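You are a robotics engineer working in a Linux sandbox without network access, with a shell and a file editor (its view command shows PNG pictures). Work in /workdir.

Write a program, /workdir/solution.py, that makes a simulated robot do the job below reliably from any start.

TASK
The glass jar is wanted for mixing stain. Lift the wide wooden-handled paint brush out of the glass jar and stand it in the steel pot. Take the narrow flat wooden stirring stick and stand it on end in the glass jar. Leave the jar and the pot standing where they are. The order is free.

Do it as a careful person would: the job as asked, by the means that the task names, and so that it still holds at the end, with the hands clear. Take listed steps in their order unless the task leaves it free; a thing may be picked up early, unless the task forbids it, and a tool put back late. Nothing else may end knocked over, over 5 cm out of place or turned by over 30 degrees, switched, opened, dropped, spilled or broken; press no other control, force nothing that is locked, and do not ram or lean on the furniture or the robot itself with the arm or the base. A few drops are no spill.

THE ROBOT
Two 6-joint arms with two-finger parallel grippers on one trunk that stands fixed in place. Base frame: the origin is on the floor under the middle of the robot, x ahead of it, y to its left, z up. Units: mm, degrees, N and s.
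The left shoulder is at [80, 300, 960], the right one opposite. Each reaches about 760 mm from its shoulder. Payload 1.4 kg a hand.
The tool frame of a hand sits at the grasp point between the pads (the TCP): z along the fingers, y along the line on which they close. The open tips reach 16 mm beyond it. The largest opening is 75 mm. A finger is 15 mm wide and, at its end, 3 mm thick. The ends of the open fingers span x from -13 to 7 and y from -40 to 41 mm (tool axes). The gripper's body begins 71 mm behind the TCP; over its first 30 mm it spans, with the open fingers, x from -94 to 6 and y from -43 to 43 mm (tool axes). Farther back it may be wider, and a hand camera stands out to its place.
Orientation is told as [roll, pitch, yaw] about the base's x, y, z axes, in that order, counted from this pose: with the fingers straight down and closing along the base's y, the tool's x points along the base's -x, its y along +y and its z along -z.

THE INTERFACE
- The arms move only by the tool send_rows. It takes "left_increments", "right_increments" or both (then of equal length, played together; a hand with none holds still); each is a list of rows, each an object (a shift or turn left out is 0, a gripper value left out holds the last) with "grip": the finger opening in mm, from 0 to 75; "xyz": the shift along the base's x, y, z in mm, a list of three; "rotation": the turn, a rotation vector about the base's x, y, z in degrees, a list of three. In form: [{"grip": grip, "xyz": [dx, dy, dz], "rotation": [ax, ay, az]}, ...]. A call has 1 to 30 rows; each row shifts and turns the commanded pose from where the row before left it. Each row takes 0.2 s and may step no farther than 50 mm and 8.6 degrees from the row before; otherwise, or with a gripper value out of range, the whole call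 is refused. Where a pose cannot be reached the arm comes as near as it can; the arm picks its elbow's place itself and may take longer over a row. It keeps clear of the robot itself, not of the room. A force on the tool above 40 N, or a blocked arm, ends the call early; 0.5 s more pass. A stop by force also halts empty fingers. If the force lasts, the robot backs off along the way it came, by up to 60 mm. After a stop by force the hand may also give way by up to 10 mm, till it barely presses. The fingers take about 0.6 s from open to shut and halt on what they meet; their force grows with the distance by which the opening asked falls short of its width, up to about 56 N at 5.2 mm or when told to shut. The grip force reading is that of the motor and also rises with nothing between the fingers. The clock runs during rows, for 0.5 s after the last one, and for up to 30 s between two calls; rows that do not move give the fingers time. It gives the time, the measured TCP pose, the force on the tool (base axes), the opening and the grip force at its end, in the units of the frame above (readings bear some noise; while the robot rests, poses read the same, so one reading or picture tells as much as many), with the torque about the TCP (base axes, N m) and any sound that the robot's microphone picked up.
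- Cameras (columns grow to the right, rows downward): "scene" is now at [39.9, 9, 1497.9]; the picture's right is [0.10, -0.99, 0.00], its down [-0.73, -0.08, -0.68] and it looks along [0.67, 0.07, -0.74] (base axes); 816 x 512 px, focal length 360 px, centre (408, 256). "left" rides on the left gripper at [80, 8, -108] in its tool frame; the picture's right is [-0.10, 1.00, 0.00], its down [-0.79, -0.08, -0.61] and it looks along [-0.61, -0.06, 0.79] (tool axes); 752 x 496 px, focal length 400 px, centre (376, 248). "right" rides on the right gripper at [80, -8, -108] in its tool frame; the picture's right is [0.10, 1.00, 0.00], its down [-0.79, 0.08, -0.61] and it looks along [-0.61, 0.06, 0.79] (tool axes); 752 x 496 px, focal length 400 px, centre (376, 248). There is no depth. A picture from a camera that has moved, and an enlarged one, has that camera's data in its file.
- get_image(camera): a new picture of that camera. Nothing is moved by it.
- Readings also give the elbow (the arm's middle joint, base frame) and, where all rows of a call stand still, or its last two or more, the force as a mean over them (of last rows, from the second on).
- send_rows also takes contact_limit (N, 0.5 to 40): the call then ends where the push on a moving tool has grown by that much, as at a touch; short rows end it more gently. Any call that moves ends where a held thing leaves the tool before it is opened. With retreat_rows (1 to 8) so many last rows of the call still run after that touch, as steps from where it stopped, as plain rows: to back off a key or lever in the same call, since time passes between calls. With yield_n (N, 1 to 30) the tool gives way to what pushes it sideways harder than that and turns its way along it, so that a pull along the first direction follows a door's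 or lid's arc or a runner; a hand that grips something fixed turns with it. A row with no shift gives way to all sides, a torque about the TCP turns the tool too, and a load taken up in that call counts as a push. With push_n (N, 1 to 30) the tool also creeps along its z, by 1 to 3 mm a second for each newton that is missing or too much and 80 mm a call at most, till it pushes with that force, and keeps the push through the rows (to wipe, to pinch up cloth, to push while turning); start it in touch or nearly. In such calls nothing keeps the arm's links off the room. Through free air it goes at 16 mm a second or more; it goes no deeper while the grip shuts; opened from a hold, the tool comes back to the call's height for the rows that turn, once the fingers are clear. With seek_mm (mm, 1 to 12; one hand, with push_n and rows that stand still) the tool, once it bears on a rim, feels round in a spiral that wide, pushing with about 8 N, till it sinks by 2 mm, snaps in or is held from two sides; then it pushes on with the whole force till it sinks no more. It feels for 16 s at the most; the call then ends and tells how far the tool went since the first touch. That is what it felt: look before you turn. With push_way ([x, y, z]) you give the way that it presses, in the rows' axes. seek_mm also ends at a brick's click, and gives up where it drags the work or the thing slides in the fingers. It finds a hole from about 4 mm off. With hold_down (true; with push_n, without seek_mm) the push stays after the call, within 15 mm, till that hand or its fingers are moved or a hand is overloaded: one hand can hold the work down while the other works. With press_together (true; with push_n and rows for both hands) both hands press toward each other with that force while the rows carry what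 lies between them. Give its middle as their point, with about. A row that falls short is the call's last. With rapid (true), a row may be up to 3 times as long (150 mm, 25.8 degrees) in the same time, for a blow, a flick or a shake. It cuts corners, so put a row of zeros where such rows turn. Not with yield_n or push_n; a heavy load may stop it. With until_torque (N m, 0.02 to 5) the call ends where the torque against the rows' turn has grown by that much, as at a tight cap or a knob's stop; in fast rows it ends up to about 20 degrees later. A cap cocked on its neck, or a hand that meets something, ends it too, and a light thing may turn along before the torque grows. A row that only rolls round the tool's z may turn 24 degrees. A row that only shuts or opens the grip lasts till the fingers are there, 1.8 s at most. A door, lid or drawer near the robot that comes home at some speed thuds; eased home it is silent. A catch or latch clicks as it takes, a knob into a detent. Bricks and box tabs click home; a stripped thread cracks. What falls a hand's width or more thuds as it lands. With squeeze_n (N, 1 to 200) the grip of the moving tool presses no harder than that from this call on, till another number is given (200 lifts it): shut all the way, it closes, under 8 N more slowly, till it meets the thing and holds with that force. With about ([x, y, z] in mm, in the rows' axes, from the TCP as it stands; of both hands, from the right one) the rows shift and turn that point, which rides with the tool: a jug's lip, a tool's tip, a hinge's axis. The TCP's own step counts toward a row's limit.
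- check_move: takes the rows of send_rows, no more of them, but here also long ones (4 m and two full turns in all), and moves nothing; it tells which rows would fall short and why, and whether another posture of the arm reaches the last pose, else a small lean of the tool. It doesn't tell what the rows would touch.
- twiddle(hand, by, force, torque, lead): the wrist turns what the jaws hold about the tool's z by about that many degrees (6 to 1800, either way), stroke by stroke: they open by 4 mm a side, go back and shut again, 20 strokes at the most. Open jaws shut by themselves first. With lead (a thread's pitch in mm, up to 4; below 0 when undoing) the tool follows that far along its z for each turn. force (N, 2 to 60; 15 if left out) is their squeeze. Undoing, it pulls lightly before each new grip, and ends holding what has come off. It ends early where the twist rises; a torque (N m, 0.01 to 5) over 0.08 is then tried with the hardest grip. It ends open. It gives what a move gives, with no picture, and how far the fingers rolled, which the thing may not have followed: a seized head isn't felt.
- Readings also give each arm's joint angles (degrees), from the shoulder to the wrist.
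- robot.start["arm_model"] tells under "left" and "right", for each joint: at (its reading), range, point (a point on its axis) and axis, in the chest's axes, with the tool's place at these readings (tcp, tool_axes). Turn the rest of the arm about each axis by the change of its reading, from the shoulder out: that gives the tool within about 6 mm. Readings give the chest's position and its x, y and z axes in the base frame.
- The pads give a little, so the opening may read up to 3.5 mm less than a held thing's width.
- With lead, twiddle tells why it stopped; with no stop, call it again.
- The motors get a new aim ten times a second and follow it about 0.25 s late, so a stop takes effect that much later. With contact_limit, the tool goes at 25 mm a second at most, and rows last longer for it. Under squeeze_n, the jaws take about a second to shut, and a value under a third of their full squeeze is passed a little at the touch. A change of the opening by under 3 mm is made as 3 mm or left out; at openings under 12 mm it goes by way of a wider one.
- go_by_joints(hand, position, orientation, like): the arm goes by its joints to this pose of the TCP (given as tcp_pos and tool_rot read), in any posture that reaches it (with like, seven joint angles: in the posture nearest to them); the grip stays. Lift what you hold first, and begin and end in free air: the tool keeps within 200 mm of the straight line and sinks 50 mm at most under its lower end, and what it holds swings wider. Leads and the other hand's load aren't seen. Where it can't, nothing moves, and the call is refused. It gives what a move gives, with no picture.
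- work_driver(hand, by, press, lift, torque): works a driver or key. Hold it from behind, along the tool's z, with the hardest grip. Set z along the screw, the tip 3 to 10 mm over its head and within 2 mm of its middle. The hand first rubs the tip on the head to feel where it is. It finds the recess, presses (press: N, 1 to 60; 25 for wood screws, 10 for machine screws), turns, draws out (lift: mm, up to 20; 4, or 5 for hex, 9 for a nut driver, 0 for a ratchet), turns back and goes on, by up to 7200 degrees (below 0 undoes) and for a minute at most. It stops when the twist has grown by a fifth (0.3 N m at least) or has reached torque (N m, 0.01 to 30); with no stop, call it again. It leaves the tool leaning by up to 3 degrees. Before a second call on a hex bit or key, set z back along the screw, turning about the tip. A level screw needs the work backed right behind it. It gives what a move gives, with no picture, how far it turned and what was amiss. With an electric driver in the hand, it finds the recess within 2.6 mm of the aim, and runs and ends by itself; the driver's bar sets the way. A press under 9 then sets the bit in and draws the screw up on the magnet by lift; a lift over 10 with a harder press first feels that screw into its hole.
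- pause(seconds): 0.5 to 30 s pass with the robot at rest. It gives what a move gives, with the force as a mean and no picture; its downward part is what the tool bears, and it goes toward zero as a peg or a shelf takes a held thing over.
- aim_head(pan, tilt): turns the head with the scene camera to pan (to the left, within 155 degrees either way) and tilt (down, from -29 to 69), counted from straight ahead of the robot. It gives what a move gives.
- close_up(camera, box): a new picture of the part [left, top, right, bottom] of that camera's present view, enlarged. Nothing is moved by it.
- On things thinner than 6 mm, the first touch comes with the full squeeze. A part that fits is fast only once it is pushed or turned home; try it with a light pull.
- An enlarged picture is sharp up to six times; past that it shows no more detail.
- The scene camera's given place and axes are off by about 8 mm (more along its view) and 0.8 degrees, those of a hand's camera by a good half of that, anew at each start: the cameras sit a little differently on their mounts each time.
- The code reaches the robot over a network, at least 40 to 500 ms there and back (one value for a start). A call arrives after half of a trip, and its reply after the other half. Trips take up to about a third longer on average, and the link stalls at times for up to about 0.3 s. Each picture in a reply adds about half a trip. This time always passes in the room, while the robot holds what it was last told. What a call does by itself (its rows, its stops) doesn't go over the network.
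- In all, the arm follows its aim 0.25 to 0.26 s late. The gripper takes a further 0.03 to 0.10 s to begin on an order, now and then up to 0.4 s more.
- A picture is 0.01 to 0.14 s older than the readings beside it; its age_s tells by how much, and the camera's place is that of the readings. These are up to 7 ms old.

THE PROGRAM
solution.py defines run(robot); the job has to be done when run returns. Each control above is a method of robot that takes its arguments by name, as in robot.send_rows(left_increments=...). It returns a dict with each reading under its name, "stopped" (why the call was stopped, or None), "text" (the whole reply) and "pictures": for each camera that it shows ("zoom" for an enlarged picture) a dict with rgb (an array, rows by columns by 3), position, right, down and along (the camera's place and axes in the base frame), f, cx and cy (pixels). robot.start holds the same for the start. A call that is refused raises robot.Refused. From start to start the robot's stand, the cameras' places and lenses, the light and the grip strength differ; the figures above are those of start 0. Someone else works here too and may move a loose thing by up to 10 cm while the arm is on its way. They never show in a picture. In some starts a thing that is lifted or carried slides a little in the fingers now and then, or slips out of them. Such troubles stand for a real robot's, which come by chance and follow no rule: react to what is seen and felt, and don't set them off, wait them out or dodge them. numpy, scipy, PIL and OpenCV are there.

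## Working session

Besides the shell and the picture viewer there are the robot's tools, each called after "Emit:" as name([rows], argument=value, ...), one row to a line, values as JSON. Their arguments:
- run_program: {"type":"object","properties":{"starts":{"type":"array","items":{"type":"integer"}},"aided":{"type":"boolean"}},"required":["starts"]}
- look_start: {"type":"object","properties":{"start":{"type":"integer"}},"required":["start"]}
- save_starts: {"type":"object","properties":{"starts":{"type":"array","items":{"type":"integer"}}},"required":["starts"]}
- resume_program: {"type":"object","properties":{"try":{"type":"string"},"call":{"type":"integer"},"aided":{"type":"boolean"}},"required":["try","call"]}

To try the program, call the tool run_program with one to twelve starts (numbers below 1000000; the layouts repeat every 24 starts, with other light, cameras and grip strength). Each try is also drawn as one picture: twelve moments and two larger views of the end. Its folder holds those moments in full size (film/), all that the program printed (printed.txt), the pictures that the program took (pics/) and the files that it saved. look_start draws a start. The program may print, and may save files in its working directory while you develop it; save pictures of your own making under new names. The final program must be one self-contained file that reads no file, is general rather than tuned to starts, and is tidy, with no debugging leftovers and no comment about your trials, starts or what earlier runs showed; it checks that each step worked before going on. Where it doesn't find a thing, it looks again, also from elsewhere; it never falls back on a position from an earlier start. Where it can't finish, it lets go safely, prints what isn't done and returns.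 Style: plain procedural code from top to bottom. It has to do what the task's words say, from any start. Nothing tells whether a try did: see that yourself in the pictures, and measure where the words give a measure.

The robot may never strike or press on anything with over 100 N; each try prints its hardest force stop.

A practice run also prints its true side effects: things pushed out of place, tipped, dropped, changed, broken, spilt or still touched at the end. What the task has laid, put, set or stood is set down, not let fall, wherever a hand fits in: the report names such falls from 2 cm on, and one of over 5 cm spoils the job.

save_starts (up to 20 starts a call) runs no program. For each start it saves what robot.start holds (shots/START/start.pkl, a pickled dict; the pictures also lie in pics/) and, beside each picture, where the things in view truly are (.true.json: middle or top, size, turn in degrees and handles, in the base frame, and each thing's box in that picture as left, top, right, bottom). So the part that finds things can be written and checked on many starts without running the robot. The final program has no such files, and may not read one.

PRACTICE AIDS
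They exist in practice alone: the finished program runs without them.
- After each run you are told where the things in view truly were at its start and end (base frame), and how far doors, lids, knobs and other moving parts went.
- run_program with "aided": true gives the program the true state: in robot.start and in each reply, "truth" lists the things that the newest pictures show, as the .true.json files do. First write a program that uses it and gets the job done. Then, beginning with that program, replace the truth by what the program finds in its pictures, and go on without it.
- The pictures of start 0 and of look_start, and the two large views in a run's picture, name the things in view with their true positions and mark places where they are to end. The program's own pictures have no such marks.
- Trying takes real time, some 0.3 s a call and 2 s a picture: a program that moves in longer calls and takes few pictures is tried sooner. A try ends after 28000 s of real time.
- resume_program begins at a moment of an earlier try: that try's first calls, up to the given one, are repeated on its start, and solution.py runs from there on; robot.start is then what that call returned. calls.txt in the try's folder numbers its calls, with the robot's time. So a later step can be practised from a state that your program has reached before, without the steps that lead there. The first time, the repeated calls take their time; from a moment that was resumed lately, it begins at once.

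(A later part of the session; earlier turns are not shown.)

```bash
cd /workdir; cut -c1-190 runs/008_start2/log.txt | sed -E 's/ \[[0-9]+, -?[0-9]+\] \[[0-9]+, -?[0-9]+\] *$//; s/, /,/g' | head -120
```

```text
   fit0 pic3 calibrate_hand>fit_fingers [-1.2,-0.1,4.1] 0.93 (0.3s)
#2 2.8  l [394,300,958] F[2,0,-1] w74.9 | brush [600,130,959] y-90 t0 f854 stick [575,-30,975] y-90 t15 f854
#3 7.3  l [402,299,1085] F[2,-1,2] w74.9 | brush [600,130,959] y-90 t0 f854 stick [575,-30,975] y-90 t15 f854
   fit1 pic4 calibrate_hand>fit_fingers [1.3,1.4,-5.1] 0.96 (0.3s)
#5 10.3  r [392,-297,955] F[-1,1,-2] w74.9 | brush [600,130,959] y-90 t0 f854 stick [575,-30,975] y-90 t15 f854
#6 14.8  r [404,-300,1087] F[3,2,3] w74.9 | brush [600,130,959] y-90 t0 f854 stick [575,-30,975] y-90 t15 f854
   fit2 pic6 find_vessels>fit_vessel [5.7,-62.0,-0.0] 0.74 (1.5s)
   fit3 pic7 find_vessels>fit_vessel [3.7,-0.3,-4.5] 0.74 (0.2s)
   fit4 pic7 find_vessels>fit_vessel [5.1,96.8,-0.0] 0.74 (1.1s)
   fit5 pic8 find_vessels>fit_vessel [11.4,2.2,-13.7] 0.79 (0.1s)
   fit6 pic9 look_into>look_at_vessel>fit_vessel [-3.9,-0.8,-0.0] 0.79 (0.2s)
   fit7 pic9 look_into>fit_standing>fit_thing [-1.0,-1.5,-1.5,0.7,-0.0] 0.86 (2.5s)
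#14 29.6 take r [452,115,1051] F[-3,-4,-2] w74.9 | brush [600,130,959] y-90 t0 f854 stick [575,-30,975] y-90 t15 f854
#15 31.9 take r [521,125,1006] F[-5,-6,0] w74.9 | brush [600,130,959] y-90 t0 f854 stick [575,-30,975] y-90 t15 f854
#16 33.2 take r [526,120,1006] F[-4,-5,1] w74.9 | brush [600,130,959] y-90 t0 f854 stick [575,-30,975] y-90 t15 f854
   fit8 pic10 take>fit_near>fit_thing [18.0,10.4,35.5,0.5,-0.3,-1.9] 0.96 (1.0s)
#18 37.8 take r [613,129,990] F[-9,-11,0] w74.9 | brush [600,130,959] y-90 t0 f854 stick [575,-30,975] y-90 t15 f854
#19 39.3 take r [614,131,989] F[2,2,1] w74.9 | brush [600,130,959] y-90 t0 f854 stick [575,-30,975] y-90 t15 f854
#20 40.9 take r [614,131,987] F[0,0,0] w74.9 | brush [600,130,959] y-90 t0 f854 stick [575,-30,975] y-90 t15 f854
   fit9 pic11 take>fit_near>fit_thing [-4.1,0.1,-4.4,-0.3,-0.1,0.4] 0.77 (0.9s)
#22 44.1 take r [640,129,993] F[-1,-1,0] w74.9 | brush [600,130,959] y-90 t0 f854 stick [575,-30,975] y-90 t15 f854
   fit10 pic12 take>fit_near>fit_thing [2.9,0.4,-2.1,0.0,1.1,-0.1] 0.75 (0.8s)
#24 47.3 take>set_grip r [640,129,995] F[-4,-4,0] w19.9 | brush [600,129,959] y-90 t1 f854 stick [575,-30,975] y-90 t15 f854
   fit11 pic13 take>look_at_hold>look_at_hold>fit_near>fit_thing [0.6,-1.3,-3.7,0.2,2.2,0.6] 0.62 (0.7s)
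   HOLD brush grip 157 at [0,0,-14] axis [-1,3] w 19.9 footz 855 |  brush [600,129,959] y-90 t1 f854 stick [575,-30,975] y-90 t15 f854
#26 53.9 lift_clear>carry r [596,134,1132] F[1,1,0] w19.9 | brush [572,130,1099] y-53 t14 f994 stick [575,-30,975] y-90 t15 f854
#27 55.6 lift_clear>carry r [594,130,1153] F[1,2,-2] w19.9 | brush [570,127,1120] y-52 t17 f1016 stick [575,-30,975] y-90 t15 f854
   fit12 pic14 lift_clear>look_at_hold>look_at_hold>fit_near>fit_thing [-0.4,0.1,0.3,-1.4,0.3,0.1] 0.80 (0.9s)
   HOLD brush grip 156 at [0,0,-13] axis [-1,3] w 19.9 footz 1006 |  brush [570,127,1120] y-52 t17 f1016 stick [575,-30,975] y-90 t15 f854
#29 59.6 wait_aside>carry r [484,142,1165] F[7,7,2] w19.9 | brush [459,134,1132] y-45 t11 f1027 stick [575,-30,975] y-90 t15 f854
#30 64.6 wait_aside>carry r [496,-228,1160] F[4,2,2] w19.9 | brush [466,-232,1127] y-82 t9 f1022 stick [575,-30,975] y-90 t15 f854
   fit13 pic15 look_into>look_at_vessel>fit_vessel [3.9,-0.4,0.0] 0.74 (0.2s)
   fit14 pic15 look_into>fit_standing>fit_thing [-1.4,-0.3,-30.8,2.0,0.9] 0.88 (1.0s)
#33 70.2 take l [452,-38,1050] F[-1,4,1] w74.9 | brush [466,-232,1127] y-82 t9 f1021 stick [575,-30,975] y-90 t15 f854
#34 72.5 take l [485,-42,1030] F[-2,3,2] w74.9 | brush [465,-232,1127] y-82 t9 f1021 stick [575,-30,975] y-90 t15 f854
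   fit15 pic16 take>fit_near>fit_thing [7.3,6.5,9.3,0.5,0.2,3.7] 0.99 (0.7s)
#36 76.3 take l [543,-34,1037] F[-4,4,0] w74.9 | brush [465,-232,1127] y-82 t9 f1021 stick [575,-30,975] y-90 t15 f854
#37 77.7 take l [546,-34,1034] F[-2,0,0] w74.9 | brush [465,-232,1127] y-82 t9 f1021 stick [575,-30,975] y-90 t15 f854
   fit16 pic17 take>fit_near>fit_thing [-2.1,3.3,0.3,0.2,-0.4,-0.3] 0.95 (0.7s)
#39 81.0 take l [574,-29,1042] F[-7,6,1] w74.9 | brush [465,-232,1126] y-82 t9 f1021 stick [575,-30,975] y-90 t15 f854
   fit17 pic18 take>fit_near>fit_thing [2.5,-0.1,-1.0,-0.3,-0.1,0.2] 0.87 (0.7s)
#41 84.1 take>set_grip l [575,-30,1042] F[-4,2,2] w22.0 | brush [465,-232,1126] y-82 t9 f1021 stick [575,-31,975] y-88 t15 f854
   fit18 pic19 take>look_at_hold>look_at_hold>fit_near>fit_thing [0.5,0.2,0.2,-0.9,-0.9,0.2] 0.72 (0.7s)
   HOLD stick grip 198 at [0,0,-7] axis [0,-1] w 22.0 footz 855 |  brush [465,-232,1126] y-82 t9 f1021 stick [575,-31,975] y-88 t15 f854
#43 90.6 lift_clear>carry l [590,-21,1180] F[2,-1,-2] w22.0 | brush [465,-233,1126] y-82 t9 f1021 stick [589,-23,1113] y-120 t14 f991
#44 92.3 lift_clear>carry l [586,-19,1198] F[2,-2,-2] w22.0 | brush [465,-233,1126] y-82 t9 f1020 stick [586,-23,1132] y-121 t15 f1010
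   fit19 pic20 lift_clear>look_at_hold>look_at_hold>fit_near>fit_thing [36.3,0.1,0.3,-0.2,-0.1,-0.1] 0.73 (0.6s)
   HOLD stick grip 234 at [0,0,-8] axis [0,-2] w 22.0 footz 975 |  brush [465,-233,1126] y-82 t9 f1020 stick [586,-23,1132] y-121 t15 f1010
#46 95.5 lift_clear>carry l [585,-18,1236] F[-2,1,-3] w22.0 | brush [465,-233,1126] y-82 t9 f1020 stick [585,-23,1170] y-121 t16 f1049
   fit20 pic21 lift_clear>look_at_hold>look_at_hold>fit_near>fit_thing [13.3,-0.1,0.7,0.1,0.2,-0.1] 0.81 (0.7s)
   HOLD stick grip 247 at [0,0,-7] axis [0,-1] w 22.0 footz 1000 |  brush [465,-233,1126] y-82 t9 f1020 stick [585,-23,1170] y-121 t16 f1049
   fit21 pic22 put>look_at_vessel>fit_vessel [0.3,0.1,-0.0] 0.74 (0.2s)
#49 101.0 put>carry l [616,123,1264] F[-5,1,-3] w22.0 | brush [465,-233,1126] y-82 t9 f1020 stick [602,126,1198] y-107 t4 f1073
#50 102.5 put>carry l [618,124,1254] F[-2,0,-1] w22.0 | brush [465,-233,1126] y-82 t9 f1020 stick [604,127,1189] y-107 t3 f1063
   fit22 pic23 put>centre_over>centre_over>look_at_hold>look_at_hold>fit_near>fit_thing [4.0,-0.0,-1.1,-0.5,-1.5,-0.2] 0.81 (0.7s)
   HOLD stick grip 252 at [0,0,-8] axis [0,-3] w 22.0 footz 1011 |  brush [465,-233,1126] y-82 t9 f1020 stick [604,127,1189] y-107 t3 f1063
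   fit23 pic24 put>centre_over>centre_over>look_at_vessel>fit_vessel [-0.2,-0.2,-0.0] 0.77 (0.2s)
   fit24 pic24 put>centre_over>centre_over>fit_near>fit_thing [26.6,9.9,0.0,0.6,0.6,-0.5] 0.65 (0.7s)
#53 107.4 put>centre_over>centre_over>carry l [604,113,1242] F[5,-1,3] w22.0 | brush [465,-233,1126] y-82 t9 f1020 stick [588,120,1177] y-107 t3 f1051
#54 108.9 put>centre_over>centre_over>carry l [594,111,1253] F[4,0,1] w22.0 | brush [465,-233,1126] y-82 t9 f1020 stick [578,118,1187] y-107 t3 f1061
   fit25 pic25 put>centre_over>centre_over>look_at_hold>look_at_hold>fit_near>fit_thing [2.4,0.0,-0.3,-0.7,-0.0,-0.1] 0.81 (0.5s)
   HOLD stick grip 254 at [0,0,-9] axis [0,-3] w 22.0 footz 1006 |  brush [465,-233,1126] y-82 t9 f1020 stick [578,118,1187] y-107 t3 f1061
   fit26 pic26 put>centre_over>centre_over>look_at_vessel>fit_vessel [0.2,0.1,-0.0] 0.78 (0.2s)
   fit27 pic26 put>centre_over>centre_over>fit_near>fit_thing [1.3,1.4,0.0,0.7,-0.1,-2.3] 0.67 (0.7s)
HOVER stick est foot-base [-2,1,156] est mid-base [-1,1,281] |  brush [465,-233,1126] y-82 t9 f1020 stick [578,118,1187] y-107 t3 f1061
#57 114.6 put>carry l [593,112,1182] F[7,-2,4] w22.0 | brush [465,-233,1126] y-82 t9 f1020 stick [577,119,1116] y-107 t3 f991
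#58 117.0 put>carry l [593,112,1147] F[4,-1,2] w22.0 | brush [465,-233,1126] y-82 t9 f1020 stick [578,118,1081] y-107 t3 f956
#59 118.5 put>carry l [593,111,1142] F[3,1,2] w22.0 | brush [465,-233,1126] y-82 t9 f1020 stick [578,118,1076] y-107 t3 f951
#60 121.2 put>carry l [561,124,1111] F[4,-1,2] w22.0 | brush [465,-233,1125] y-82 t9 f1020 stick [557,128,1046] y-106 t11 f922
#61 122.7 put>carry l [558,124,1111] F[4,0,0] w22.0 | brush [465,-233,1125] y-82 t9 f1020 stick [553,128,1046] y-107 t10 f922
   fit28 pic27 put>look_at_hold>look_at_hold>fit_near>fit_thing [-1.5,-0.2,0.9,-0.7,0.8,0.1] 0.86 (0.7s)
   HOLD stick grip 252 at [0,0,-8] axis [0,-2] w 22.0 footz 870 |  brush [465,-233,1125] y-82 t9 f1020 stick [553,128,1046] y-107 t10 f922
#63 125.4 put l [557,124,1108] F[0,0,0] w22.0 | brush [465,-233,1125] y-82 t9 f1020 stick [552,128,1043] y-107 t10 f919
#64 126.7 put l [556,125,1107] F[2,0,1] w22.0 | brush [465,-233,1125] y-82 t9 f1020 stick [551,128,1042] y-107 t10 f918
#65 128.0 put l [555,125,1107] F[1,1,2] w22.0 | brush [465,-233,1125] y-82 t9 f1020 stick [551,128,1041] y-107 t10 f918
#66 129.7 put>set_grip l [554,123,1104] F[0,0,1] w74.9 | brush [465,-233,1125] y-82 t9 f1020 stick [573,143,968] y-112 t25 f854
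#67 131.8 rest l [491,144,1087] F[6,0,1] w74.9 | brush [465,-233,1125] y-82 t9 f1020 stick [573,143,968] y-112 t25 f854
#68 133.6 rest l [452,144,1089] F[4,-1,0] w74.9 | brush [465,-233,1125] y-82 t9 f1020 stick [573,143,968] y-112 t25 f854
#69 135.9 rest l [400,298,1085] F[3,-1,2] w74.9 | brush [465,-233,1125] y-82 t9 f1020 stick [573,143,968] y-112 t25 f854
   fit29 pic28 look_into>look_at_vessel>fit_vessel [-1.1,-0.1,-0.0] 0.73 (0.2s)
   fit30 pic28 look_into>fit_standing>fit_thing [21.4,-7.2,-25.0,12.9,-24.1] 0.87 (1.4s)
   fit31 pic29 put>look_at_vessel>fit_vessel [-0.2,0.0,0.0] 0.76 (0.2s)
#72 142.8 put>carry r [636,-19,1154] F[-6,-3,-4] w19.9 | brush [605,-28,1123] y-65 t4 f1017 stick [573,143,968] y-112 t25 f854
   fit32 pic30 put>centre_over>centre_over>look_at_hold>look_at_hold>fit_near>fit_thing [0.0,-0.1,0.1,-0.3,-0.3,0.2] 0.78 (0.8s)
   HOLD brush grip 156 at [0,0,-13] axis [-1,3] w 19.9 footz 1013 |  brush [605,-28,1123] y-65 t4 f1017 stick [573,143,968] y-112 t25 f854
   fit33 pic31 put>centre_over>centre_over>look_at_vessel>fit_vessel [0.0,0.0,0.0] 0.77 (0.2s)
   fit34 pic31 put>centre_over>centre_over>fit_near>fit_thing [23.1,6.9,0.0,-1.5,-2.1,-1.8] 0.84 (1.0s)
#75 148.0 put>centre_over>centre_over>carry r [618,-18,1146] F[8,2,2] w19.9 | brush [587,-28,1115] y-64 t3 f1009 stick [573,143,968] y-112 t25 f854
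#76 149.5 put>centre_over>centre_over>carry r [614,-20,1153] F[8,3,2] w19.9 | brush [583,-29,1122] y-64 t4 f1016 stick [573,143,968] y-112 t25 f854
   fit35 pic32 put>centre_over>centre_over>look_at_hold>look_at_hold>fit_near>fit_thing [0.2,0.0,0.0,-1.5,-0.1,0.2] 0.73 (0.6s)
   HOLD brush grip 157 at [0,0,-13] axis [-1,3] w 19.9 footz 1012 |  brush [583,-29,1122] y-64 t4 f1016 stick [573,143,968] y-112 t25 f854
   fit36 pic33 put>centre_over>centre_over>look_at_vessel>fit_vessel [0.1,0.0,0.0] 0.74 (0.2s)
   fit37 pic33 put>centre_over>centre_over>fit_near>fit_thing [-1.6,0.0,0.0,-1.7,-2.2,-3.0] 0.78 (0.9s)
HOVER brush est foot-base [-2,2,162] est mid-base [-2,2,267] |  brush [583,-29,1122] y-64 t4 f1016 stick [573,143,968] y-112 t25 f854
#79 155.2 put>carry r [612,-22,1110] F[0,0,4] w19.9 | brush [580,-30,1079] y-64 t5 f973 stick [573,143,968] y-112 t25 f854
#80 156.9 put>carry r [615,-22,1097] F[0,0,1] w19.9 | brush [582,-29,1066] y-65 t4 f960 stick [573,143,968] y-112 t25 f854
#81 159.2 put>carry r [617,-22,1057] F[0,1,2] w19.9 | brush [584,-29,1026] y-65 t4 f920 stick [573,143,968] y-112 t25 f854
#82 161.5 put>carry r [617,-24,1010] F[-1,1,3] w19.9 | brush [584,-31,980] y-65 t4 f874 stick [573,143,968] y-112 t25 f854
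   fit38 pic34 put>look_at_hold>look_at_hold>fit_near>fit_thing [-1.1,-0.0,-1.5,-0.7,2.5,-0.0] 0.57 (1.0s)
   HOLD brush grip 155 at [0,0,-15] axis [-1,6] w 19.9 footz 870 |  brush [584,-31,980] y-65 t4 f874 stick [573,143,968] y-112 t25 f854
#84 164.5 put r [617,-24,1007] F[1,1,2] w19.9 | brush [584,-31,976] y-65 t4 f870 stick [573,143,968] y-112 t25 f854
#85 165.8 put r [616,-24,1003] F[2,1,2] w19.9 | brush [584,-31,973] y-65 t4 f866 stick [573,143,968] y-112 t25 f854
#86 167.1 put r [616,-23,997] F[1,1,3] w19.9 | brush [584,-31,968] y-65 t4 f862 stick [573,143,968] y-112 t25 f854
#87 168.5 put r [617,-23,993] F[1,0,1] w19.9 | brush [585,-31,963] y-65 t4 f857 stick [573,143,968] y-112 t25 f854
#88 169.8 put r [617,-23,990] F[1,0,2] w19.9 | brush [584,-31,960] y-65 t4 f854 stick [573,143,968] y-112 t25 f854
#89 171.1 put r [617,-24,989] F[0,0,3] w19.9 | brush [585,-31,960] y-65 t4 f854 stick [573,143,968] y-112 t25 f854
#90 172.4 put r [618,-23,990] F[-1,0,2] w19.9 | brush [586,-30,960] y-65 t5 f854 stick [573,143,968] y-112 t25 f854
#91 174.2 put>set_grip r [617,-22,988] F[1,0,1] w74.9 | brush [583,-39,959] y-58 t8 f853 stick [573,143,968] y-112 t25 f854
#92 176.3 rest r [555,-54,968] F[6,3,-2] w74.9 | brush [583,-39,959] y-58 t8 f853 stick [573,143,968] y-112 t25 f854
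#93 178.8 rest r [450,-54,1079] F[2,2,-3] w74.9 | brush [583,-39,959] y-58 t8 f853 stick [573,143,968] y-112 t25 f854
#94 181.5 rest r [403,-300,1093] F[3,3,0] w74.9 | brush [583,-39,959] y-58 t8 f853 stick [573,143,968] y-112 t25 f854
   fit39 pic35 look_into>look_at_vessel>fit_vessel [-0.3,0.2,0.0] 0.73 (0.2s)
   fit40 pic35 look_into>fit_standing>fit_thing [-4.0,-2.5,-18.0,-9.6,12.5] 0.95 (1.1s)
PRINT done: [True,True]
```

```bash
cd /workdir && wc -l vis.py ctl.py wrap.py && cat vis.py
```

```text
  241 vis.py
  393 ctl.py
   58 wrap.py
  692 total
import cv2
import numpy as np
from scipy.spatial.transform import Rotation

BENCH_Z = 850.0
FLOOR = 4.0
UP = np.array([0.0, 0.0, 1.0])
AHEAD = np.array([1.0, 0.0, 0.0])
SIDE = {"left": 1, "right": -1}
CARRY_Z = BENCH_Z + 160
DEPTH = 7.0
EMPTY = 0.6
VESSEL_MATCH, ROD_MATCH, APPROACH_MATCH, HOLD_MATCH = 0.5, 0.5, 0.5, 0.4

# Sections: height over the foot, half width, half thickness, roundness (1 square, 2 round).
BRUSH = dict(name="brush", length=210.0, rings=(0, 2, 3, 7), wood=(76, 195), grip=152.0, lean=0.0, sections=np.array([
    [0, 19.1, 5.9, 1.3], [44, 19.1, 7.0, 1.15], [44.1, 20.0, 8.0, 1.2], [72.5, 20.0, 8.0, 1.2],
    [72.6, 18.7, 7.0, 1.55], [99, 8.0, 6.0, 1.6], [160.5, 10.8, 5.8, 1.65], [210, 5.5, 4.6, 1.55]]))
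STICK = dict(name="stick", length=250.0, rings=(0, 1), wood=(-1, 251), grip=195.0, lean=13.0, sections=np.array([
    [0, 12.0, 2.0, 1.02], [250, 12.0, 2.0, 1.02]]))
JAR = dict(name="jar", length=110.0, rings=(0, 1), wood=(0, 0), sections=np.array([
    [0, 33.5, 33.5, 2], [110, 35.3, 35.3, 2]]))
POT = dict(name="pot", length=130.0, rings=(0, 1), wood=(0, 0), sections=np.array([
    [0, 32.9, 32.9, 2], [130, 33.6, 33.6, 2]]))

# Corners of one finger in tool axes, with its pad at y = 0, and the edges between them (from, to, pieces).
FINGER = np.array([[5, 0, 15.5], [-8, 0, 13.7], [-45.8, 0, -41.8], [11.8, 0, -60.1],
                   [7.3, 1.6, 12.9], [7.7, 6.2, -14.3], [8.1, 21.5, -52]])
FINGER_EDGES = ((0, 1, 4), (1, 2, 8), (0, 3, 8), (0, 4, 3), (4, 5, 8), (5, 6, 8))


def unit(v):
    return v / (np.linalg.norm(v, axis=-1, keepdims=True) + 1e-12)


def turn(degrees):
    return Rotation.from_rotvec(degrees, degrees=True).as_matrix()


def make_view(picture):
    """Adds to a picture the colour and edge maps that outlines are matched against."""
    view = dict(picture)
    view["axes"] = np.array([picture["right"], picture["down"], picture["along"]], float)
    rgb = cv2.GaussianBlur(picture["rgb"].astype(np.float32), (0, 0), 0.9)
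    red, green, blue = np.moveaxis(np.log(rgb + 10), -1, 0)
    view["colour"] = np.dstack([(red + green + blue) / 3, red - blue, green - (red + blue) / 2])
    weighted = view["colour"] * np.float32([0.8, 1.5, 1.5])
    gx = cv2.Sobel(weighted, cv2.CV_32F, 1, 0, scale=1 / 8)
    gy = cv2.Sobel(weighted, cv2.CV_32F, 0, 1, scale=1 / 8)
    view["edges"] = np.dstack([(gx * gx).sum(-1), (gx * gy).sum(-1), (gy * gy).sum(-1)])
    _, warm, green = np.moveaxis(view["colour"], -1, 0)
    view["wood"] = np.clip((warm - 0.3) / 0.25, 0, 1) * np.clip(2 - np.abs(green - 0.14 * warm) / 0.08, 0, 1)
    return view


def project(view, points):
    local = (points - view["position"]) @ view["axes"].T
    return local[..., :2] / np.maximum(local[..., 2:], 5) * view["f"] + [view["cx"], view["cy"]]


def sample(image, pixels):
    grid = (pixels.reshape(len(pixels), -1, 2) - 0.5).astype(np.float32)
    values = cv2.remap(image, grid, None, cv2.INTER_LINEAR, borderValue=0)
    return values.reshape(pixels.shape[:-1] + image.shape[2:])


def edge_strength(edges, normal):
    """How much more the colour changes across a line than along it."""
    xx, xy, yy = np.moveaxis(edges, -1, 0)
    across = xx * normal[..., 0] ** 2 + 2 * xy * normal[..., 0] * normal[..., 1] + yy * normal[..., 1] ** 2
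    return np.maximum(np.sqrt(np.abs(across)) - 1.5 * np.sqrt(np.abs(xx + yy - across)), 0)


def outline(shape, eye, foot, axes, span=(0, 1000)):
    """Short pieces of a thing's outline as seen from eye, for many poses at once.

    Gives their ends (poses, pieces, 2, xyz), with the thing on their left, how much each
    counts and whether it borders on wood (both poses, pieces).
    """
    table, (wood_from, wood_to) = shape["sections"], shape["wood"]
    eye = np.einsum("nij,ni->nj", axes, eye - foot)
    low, high = max(span[0], 0), min(span[1], shape["length"])
    heights = np.linspace(low + 2, high - 2, 25)[:, None] + [-0.5, 0.5]
    a, b, q = (np.interp(heights, table[:, 0], table[:, k]) for k in (1, 2, 3))
    side = unit(np.stack([-eye[:, 1], eye[:, 0]], -1))[:, None, None]
    u, v = np.abs(a * side[..., 0]) + 1e-6, np.abs(b * side[..., 1]) + 1e-6
    reach = (u ** q + v ** q) ** (1 / q)
    right = np.stack([a * np.sign(side[..., 0]) * (u / reach) ** (q - 1),
                      b * np.sign(side[..., 1]) * (v / reach) ** (q - 1), heights + 0 * u], -1)
    pieces = [right, right[:, :, ::-1] * [-1, -1, 1]]
    weights = [np.tile(1.0 * (np.abs(a[:, 1] - a[:, 0]) < 0.5), (len(eye), 2))]
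    wooden = [np.tile((heights[:, 0] > wood_from) & (heights[:, 0] < wood_to), (len(eye), 2))]
    for z, a, b, q in table[list(shape["rings"])]:
        if not low <= z <= high:
            continue
        angles = np.radians(np.arange(7.5, 360, 15)[:, None] + [-1, 1])
        ring = np.stack([np.cos(angles), np.sin(angles)], -1)
        power = q / (q - 1)
        ring = ring / (np.abs(ring) ** power).sum(-1, keepdims=True) ** (1 / power) * [a, b]
        step = ring[:, 1] - ring[:, 0]
        facing = np.einsum("npk,pk->np", eye[:, None, :2] - ring[:, 0], step[:, ::-1] * [1, -1]) > 0
        above = (eye[:, 2] > z)[:, None]
        end_seen = np.where(above, z == shape["length"], z == 0)
        weights.append((facing | end_seen) * np.minimum(2 * np.linalg.norm(step, axis=-1), 1))
        wooden.append(facing & (wood_from < z < wood_to))
        ring = np.concatenate([ring, np.full((24, 2, 1), z)], -1)
        pieces.append(np.broadcast_to(ring if z == 0 else ring[:, ::-1], (len(eye), 24, 2, 3)))
    pieces = np.concatenate(pieces, 1)
    world = (pieces.reshape(len(eye), -1, 3) @ axes.transpose(0, 2, 1) + foot[:, None]).reshape(pieces.shape)
    return world, np.concatenate(weights, 1), np.concatenate(wooden, 1)


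def finger_outline(opening):
    """Pieces of both fingers' outlines in tool axes."""
    pieces = []
    for start, end, count in FINGER_EDGES:
        shares = (np.arange(count)[:, None, None] + [[0.45], [0.55]]) / count
        pieces.append(FINGER[start] + shares * (FINGER[end] - FINGER[start]) + [0, opening / 2, 0])
    pieces = np.concatenate(pieces)
    return np.concatenate([pieces, pieces * [1, -1, 1]])


def in_picture(view, pieces):
    """Pixel places and outward normals of outline pieces."""
    ends = project(view, pieces)
    along = unit(ends[..., 1, :] - ends[..., 0, :])
    return ends.mean(-2), along[..., ::-1] * [-1, 1]


def support(view, places, normals, wooden, offsets):
    """How well the picture bears out an edge at these pixel offsets along each normal (0 to 1)."""
    normals = normals[..., None, :]
    pixels = places[..., None, :] + offsets[:, None] * normals
    strength = edge_strength(sample(view["edges"], pixels), normals)
    found = strength ** 2 / (strength ** 2 + 0.018 ** 2)
    if wooden.any():
        inside = sample(view["wood"], pixels - 2.5 * normals)
        found = found * np.where(wooden[..., None], 0.1 + 0.9 * inside, 1)
    return found, strength


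def fit(view, model, spread, tries=3000, keep=12):
    """Finds the parameters, each near 0 by about its spread, at which a model's outline meets the picture's edges.

    model(parameters) gives outline pieces, their weights and which of them border on wood.
    Gives the parameters and the share of the outline that the picture bears out.
    """
    spread = np.asarray(spread, float)
    height, width = view["wood"].shape

    def trace(x):
        pieces, weights, wooden = model(x * spread)
        places, normals = in_picture(view, pieces)
        seen = ((places > 3) & (places < [width - 3, height - 3])).all(-1)
        return places, normals, weights * seen, wooden

    def rate(x, offsets):
        places, normals, weights, wooden = trace(x)
        found = support(view, places, normals, wooden, offsets)[0].max(-1)
        share = (found * weights).sum(1) / np.maximum(weights.sum(1), 15)
        return share - 0.008 * (x ** 2).sum(1), share

    random = np.random.default_rng(0)
    x = random.normal(size=(tries, len(spread)))
    x[0] = 0
    for scatter in (0.25, 0.1, 0):
        best = x[np.argsort(-rate(x, np.arange(-4.0, 5, 2))[0])[:5 * keep]]
        x = np.vstack([best, np.repeat(best, 12, 0) + scatter * random.normal(size=(12 * len(best), len(spread)))])
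    x = best[::3][:keep] if tries > 1 else best[:1]
    count = len(spread)
    for window in (6, 5, 4, 3, 3, 2, 2, 1.5, 1.5, 1.2, 1.2):
        places, normals, weights, wooden = trace(x)
        moved = trace((x[:, None] + 1e-3 * np.eye(count)).reshape(-1, count))[0].reshape(len(x), count, -1, 2)
        slope = ((moved - places[:, None]) * normals[:, None]).sum(-1).transpose(0, 2, 1) / 1e-3
        offsets = np.arange(-2.5, 2.51, 0.25) * window
        found, strength = support(view, places, normals, wooden, offsets)
        near = np.exp(-0.5 * (offsets / window) ** 2)
        pull = found * (strength / (strength.max(-1, keepdims=True) + 1e-9)) ** 2 * near
        miss = (pull * offsets).sum(-1) / (pull.sum(-1) + 1e-6)
        weights = weights * pull.max(-1) / window ** 2
        normal = np.einsum("np,npi,npj->nij", weights, slope, slope) + np.eye(count)
        x = x + np.linalg.solve(normal, (np.einsum("np,npi,np->ni", weights, slope, miss) - x)[..., None])[..., 0]
    merit, share = rate(x, np.array([-0.7, 0.7]))
    return x[merit.argmax()] * spread, share[merit.argmax()]


def fit_thing(view, shape, place, spread, span=(0, 1000), tries=3000):
    """Fits a thing whose foot and axes are place(parameters). Gives foot, axes and the match."""
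    x, share = fit(view, lambda x: outline(shape, view["position"], *place(x), span), spread, tries)
    foot, axes = place(x[None])
    return foot[0], axes[0], share


def in_tool_axes(view, tcp, axes):
    return dict(view, position=(view["position"] - tcp) @ axes, axes=view["axes"] @ axes)


def fit_fingers(view, opening):
    """The shift of a hand camera, in tool axes, that puts the fingers where the picture shows them."""
    pieces = finger_outline(opening)

    def model(x):
        ones = np.ones((len(x), len(pieces)))
        return pieces - x[:, None, None], ones, ones < 0

    return fit(view, model, [6, 6, 7])


def fit_near(view, rod, foot, axes, pivot, shifts, turns, span=(0, 1000)):
    """Fits a rod near a given pose; it may shift, and turn about the point at the height pivot."""
    def place(x):
        turned = turn(x[:, 3:]) @ axes
        return foot + x[:, :3] + pivot * (axes[:, 2] - turned[:, :, 2]), turned

    return fit_thing(view, rod, place, [*shifts, *turns], span, tries=6000)


def fit_vessel(view, vessel, near, spread, taken=None):
    """Fits an upright vessel near a place, but not at a place that is taken. Gives its foot and the match."""
    def model(x):
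        feet = near + x
        pieces, weights, wooden = outline(vessel, view["position"], feet, np.tile(np.eye(3), (len(x), 1, 1)))
        if taken is not None:
            weights = weights * (np.linalg.norm((feet - taken)[:, :2], axis=1) > 55)[:, None]
        return pieces, weights, wooden

    shift, share = fit(view, model, spread, tries=int(600 + 0.8 * spread[0] * spread[1]))
    return near + shift, share


def fit_standing(view, rod, vessel, base):
    """Fits a rod that stands or leans, in any direction, in the vessel at base."""
    def place(x):
        foot = base + np.c_[x[:, :2], np.full(len(x), FLOOR)]
        axis = unit(np.c_[x[:, 2:4] - x[:, :2], np.full(len(x), vessel["length"] - FLOOR)])
        heading = np.radians(90 + x[:, 4])
        thickness = unit(np.cross(axis, np.c_[np.cos(heading), np.sin(heading), 0 * heading]))
        return foot, np.stack([np.cross(thickness, axis), thickness, axis], -1)

    span = (0 if vessel is JAR else 120, 1000)
    return fit_thing(view, rod, place, [9, 9, 17, 17, 35], span, tries=12000)
```

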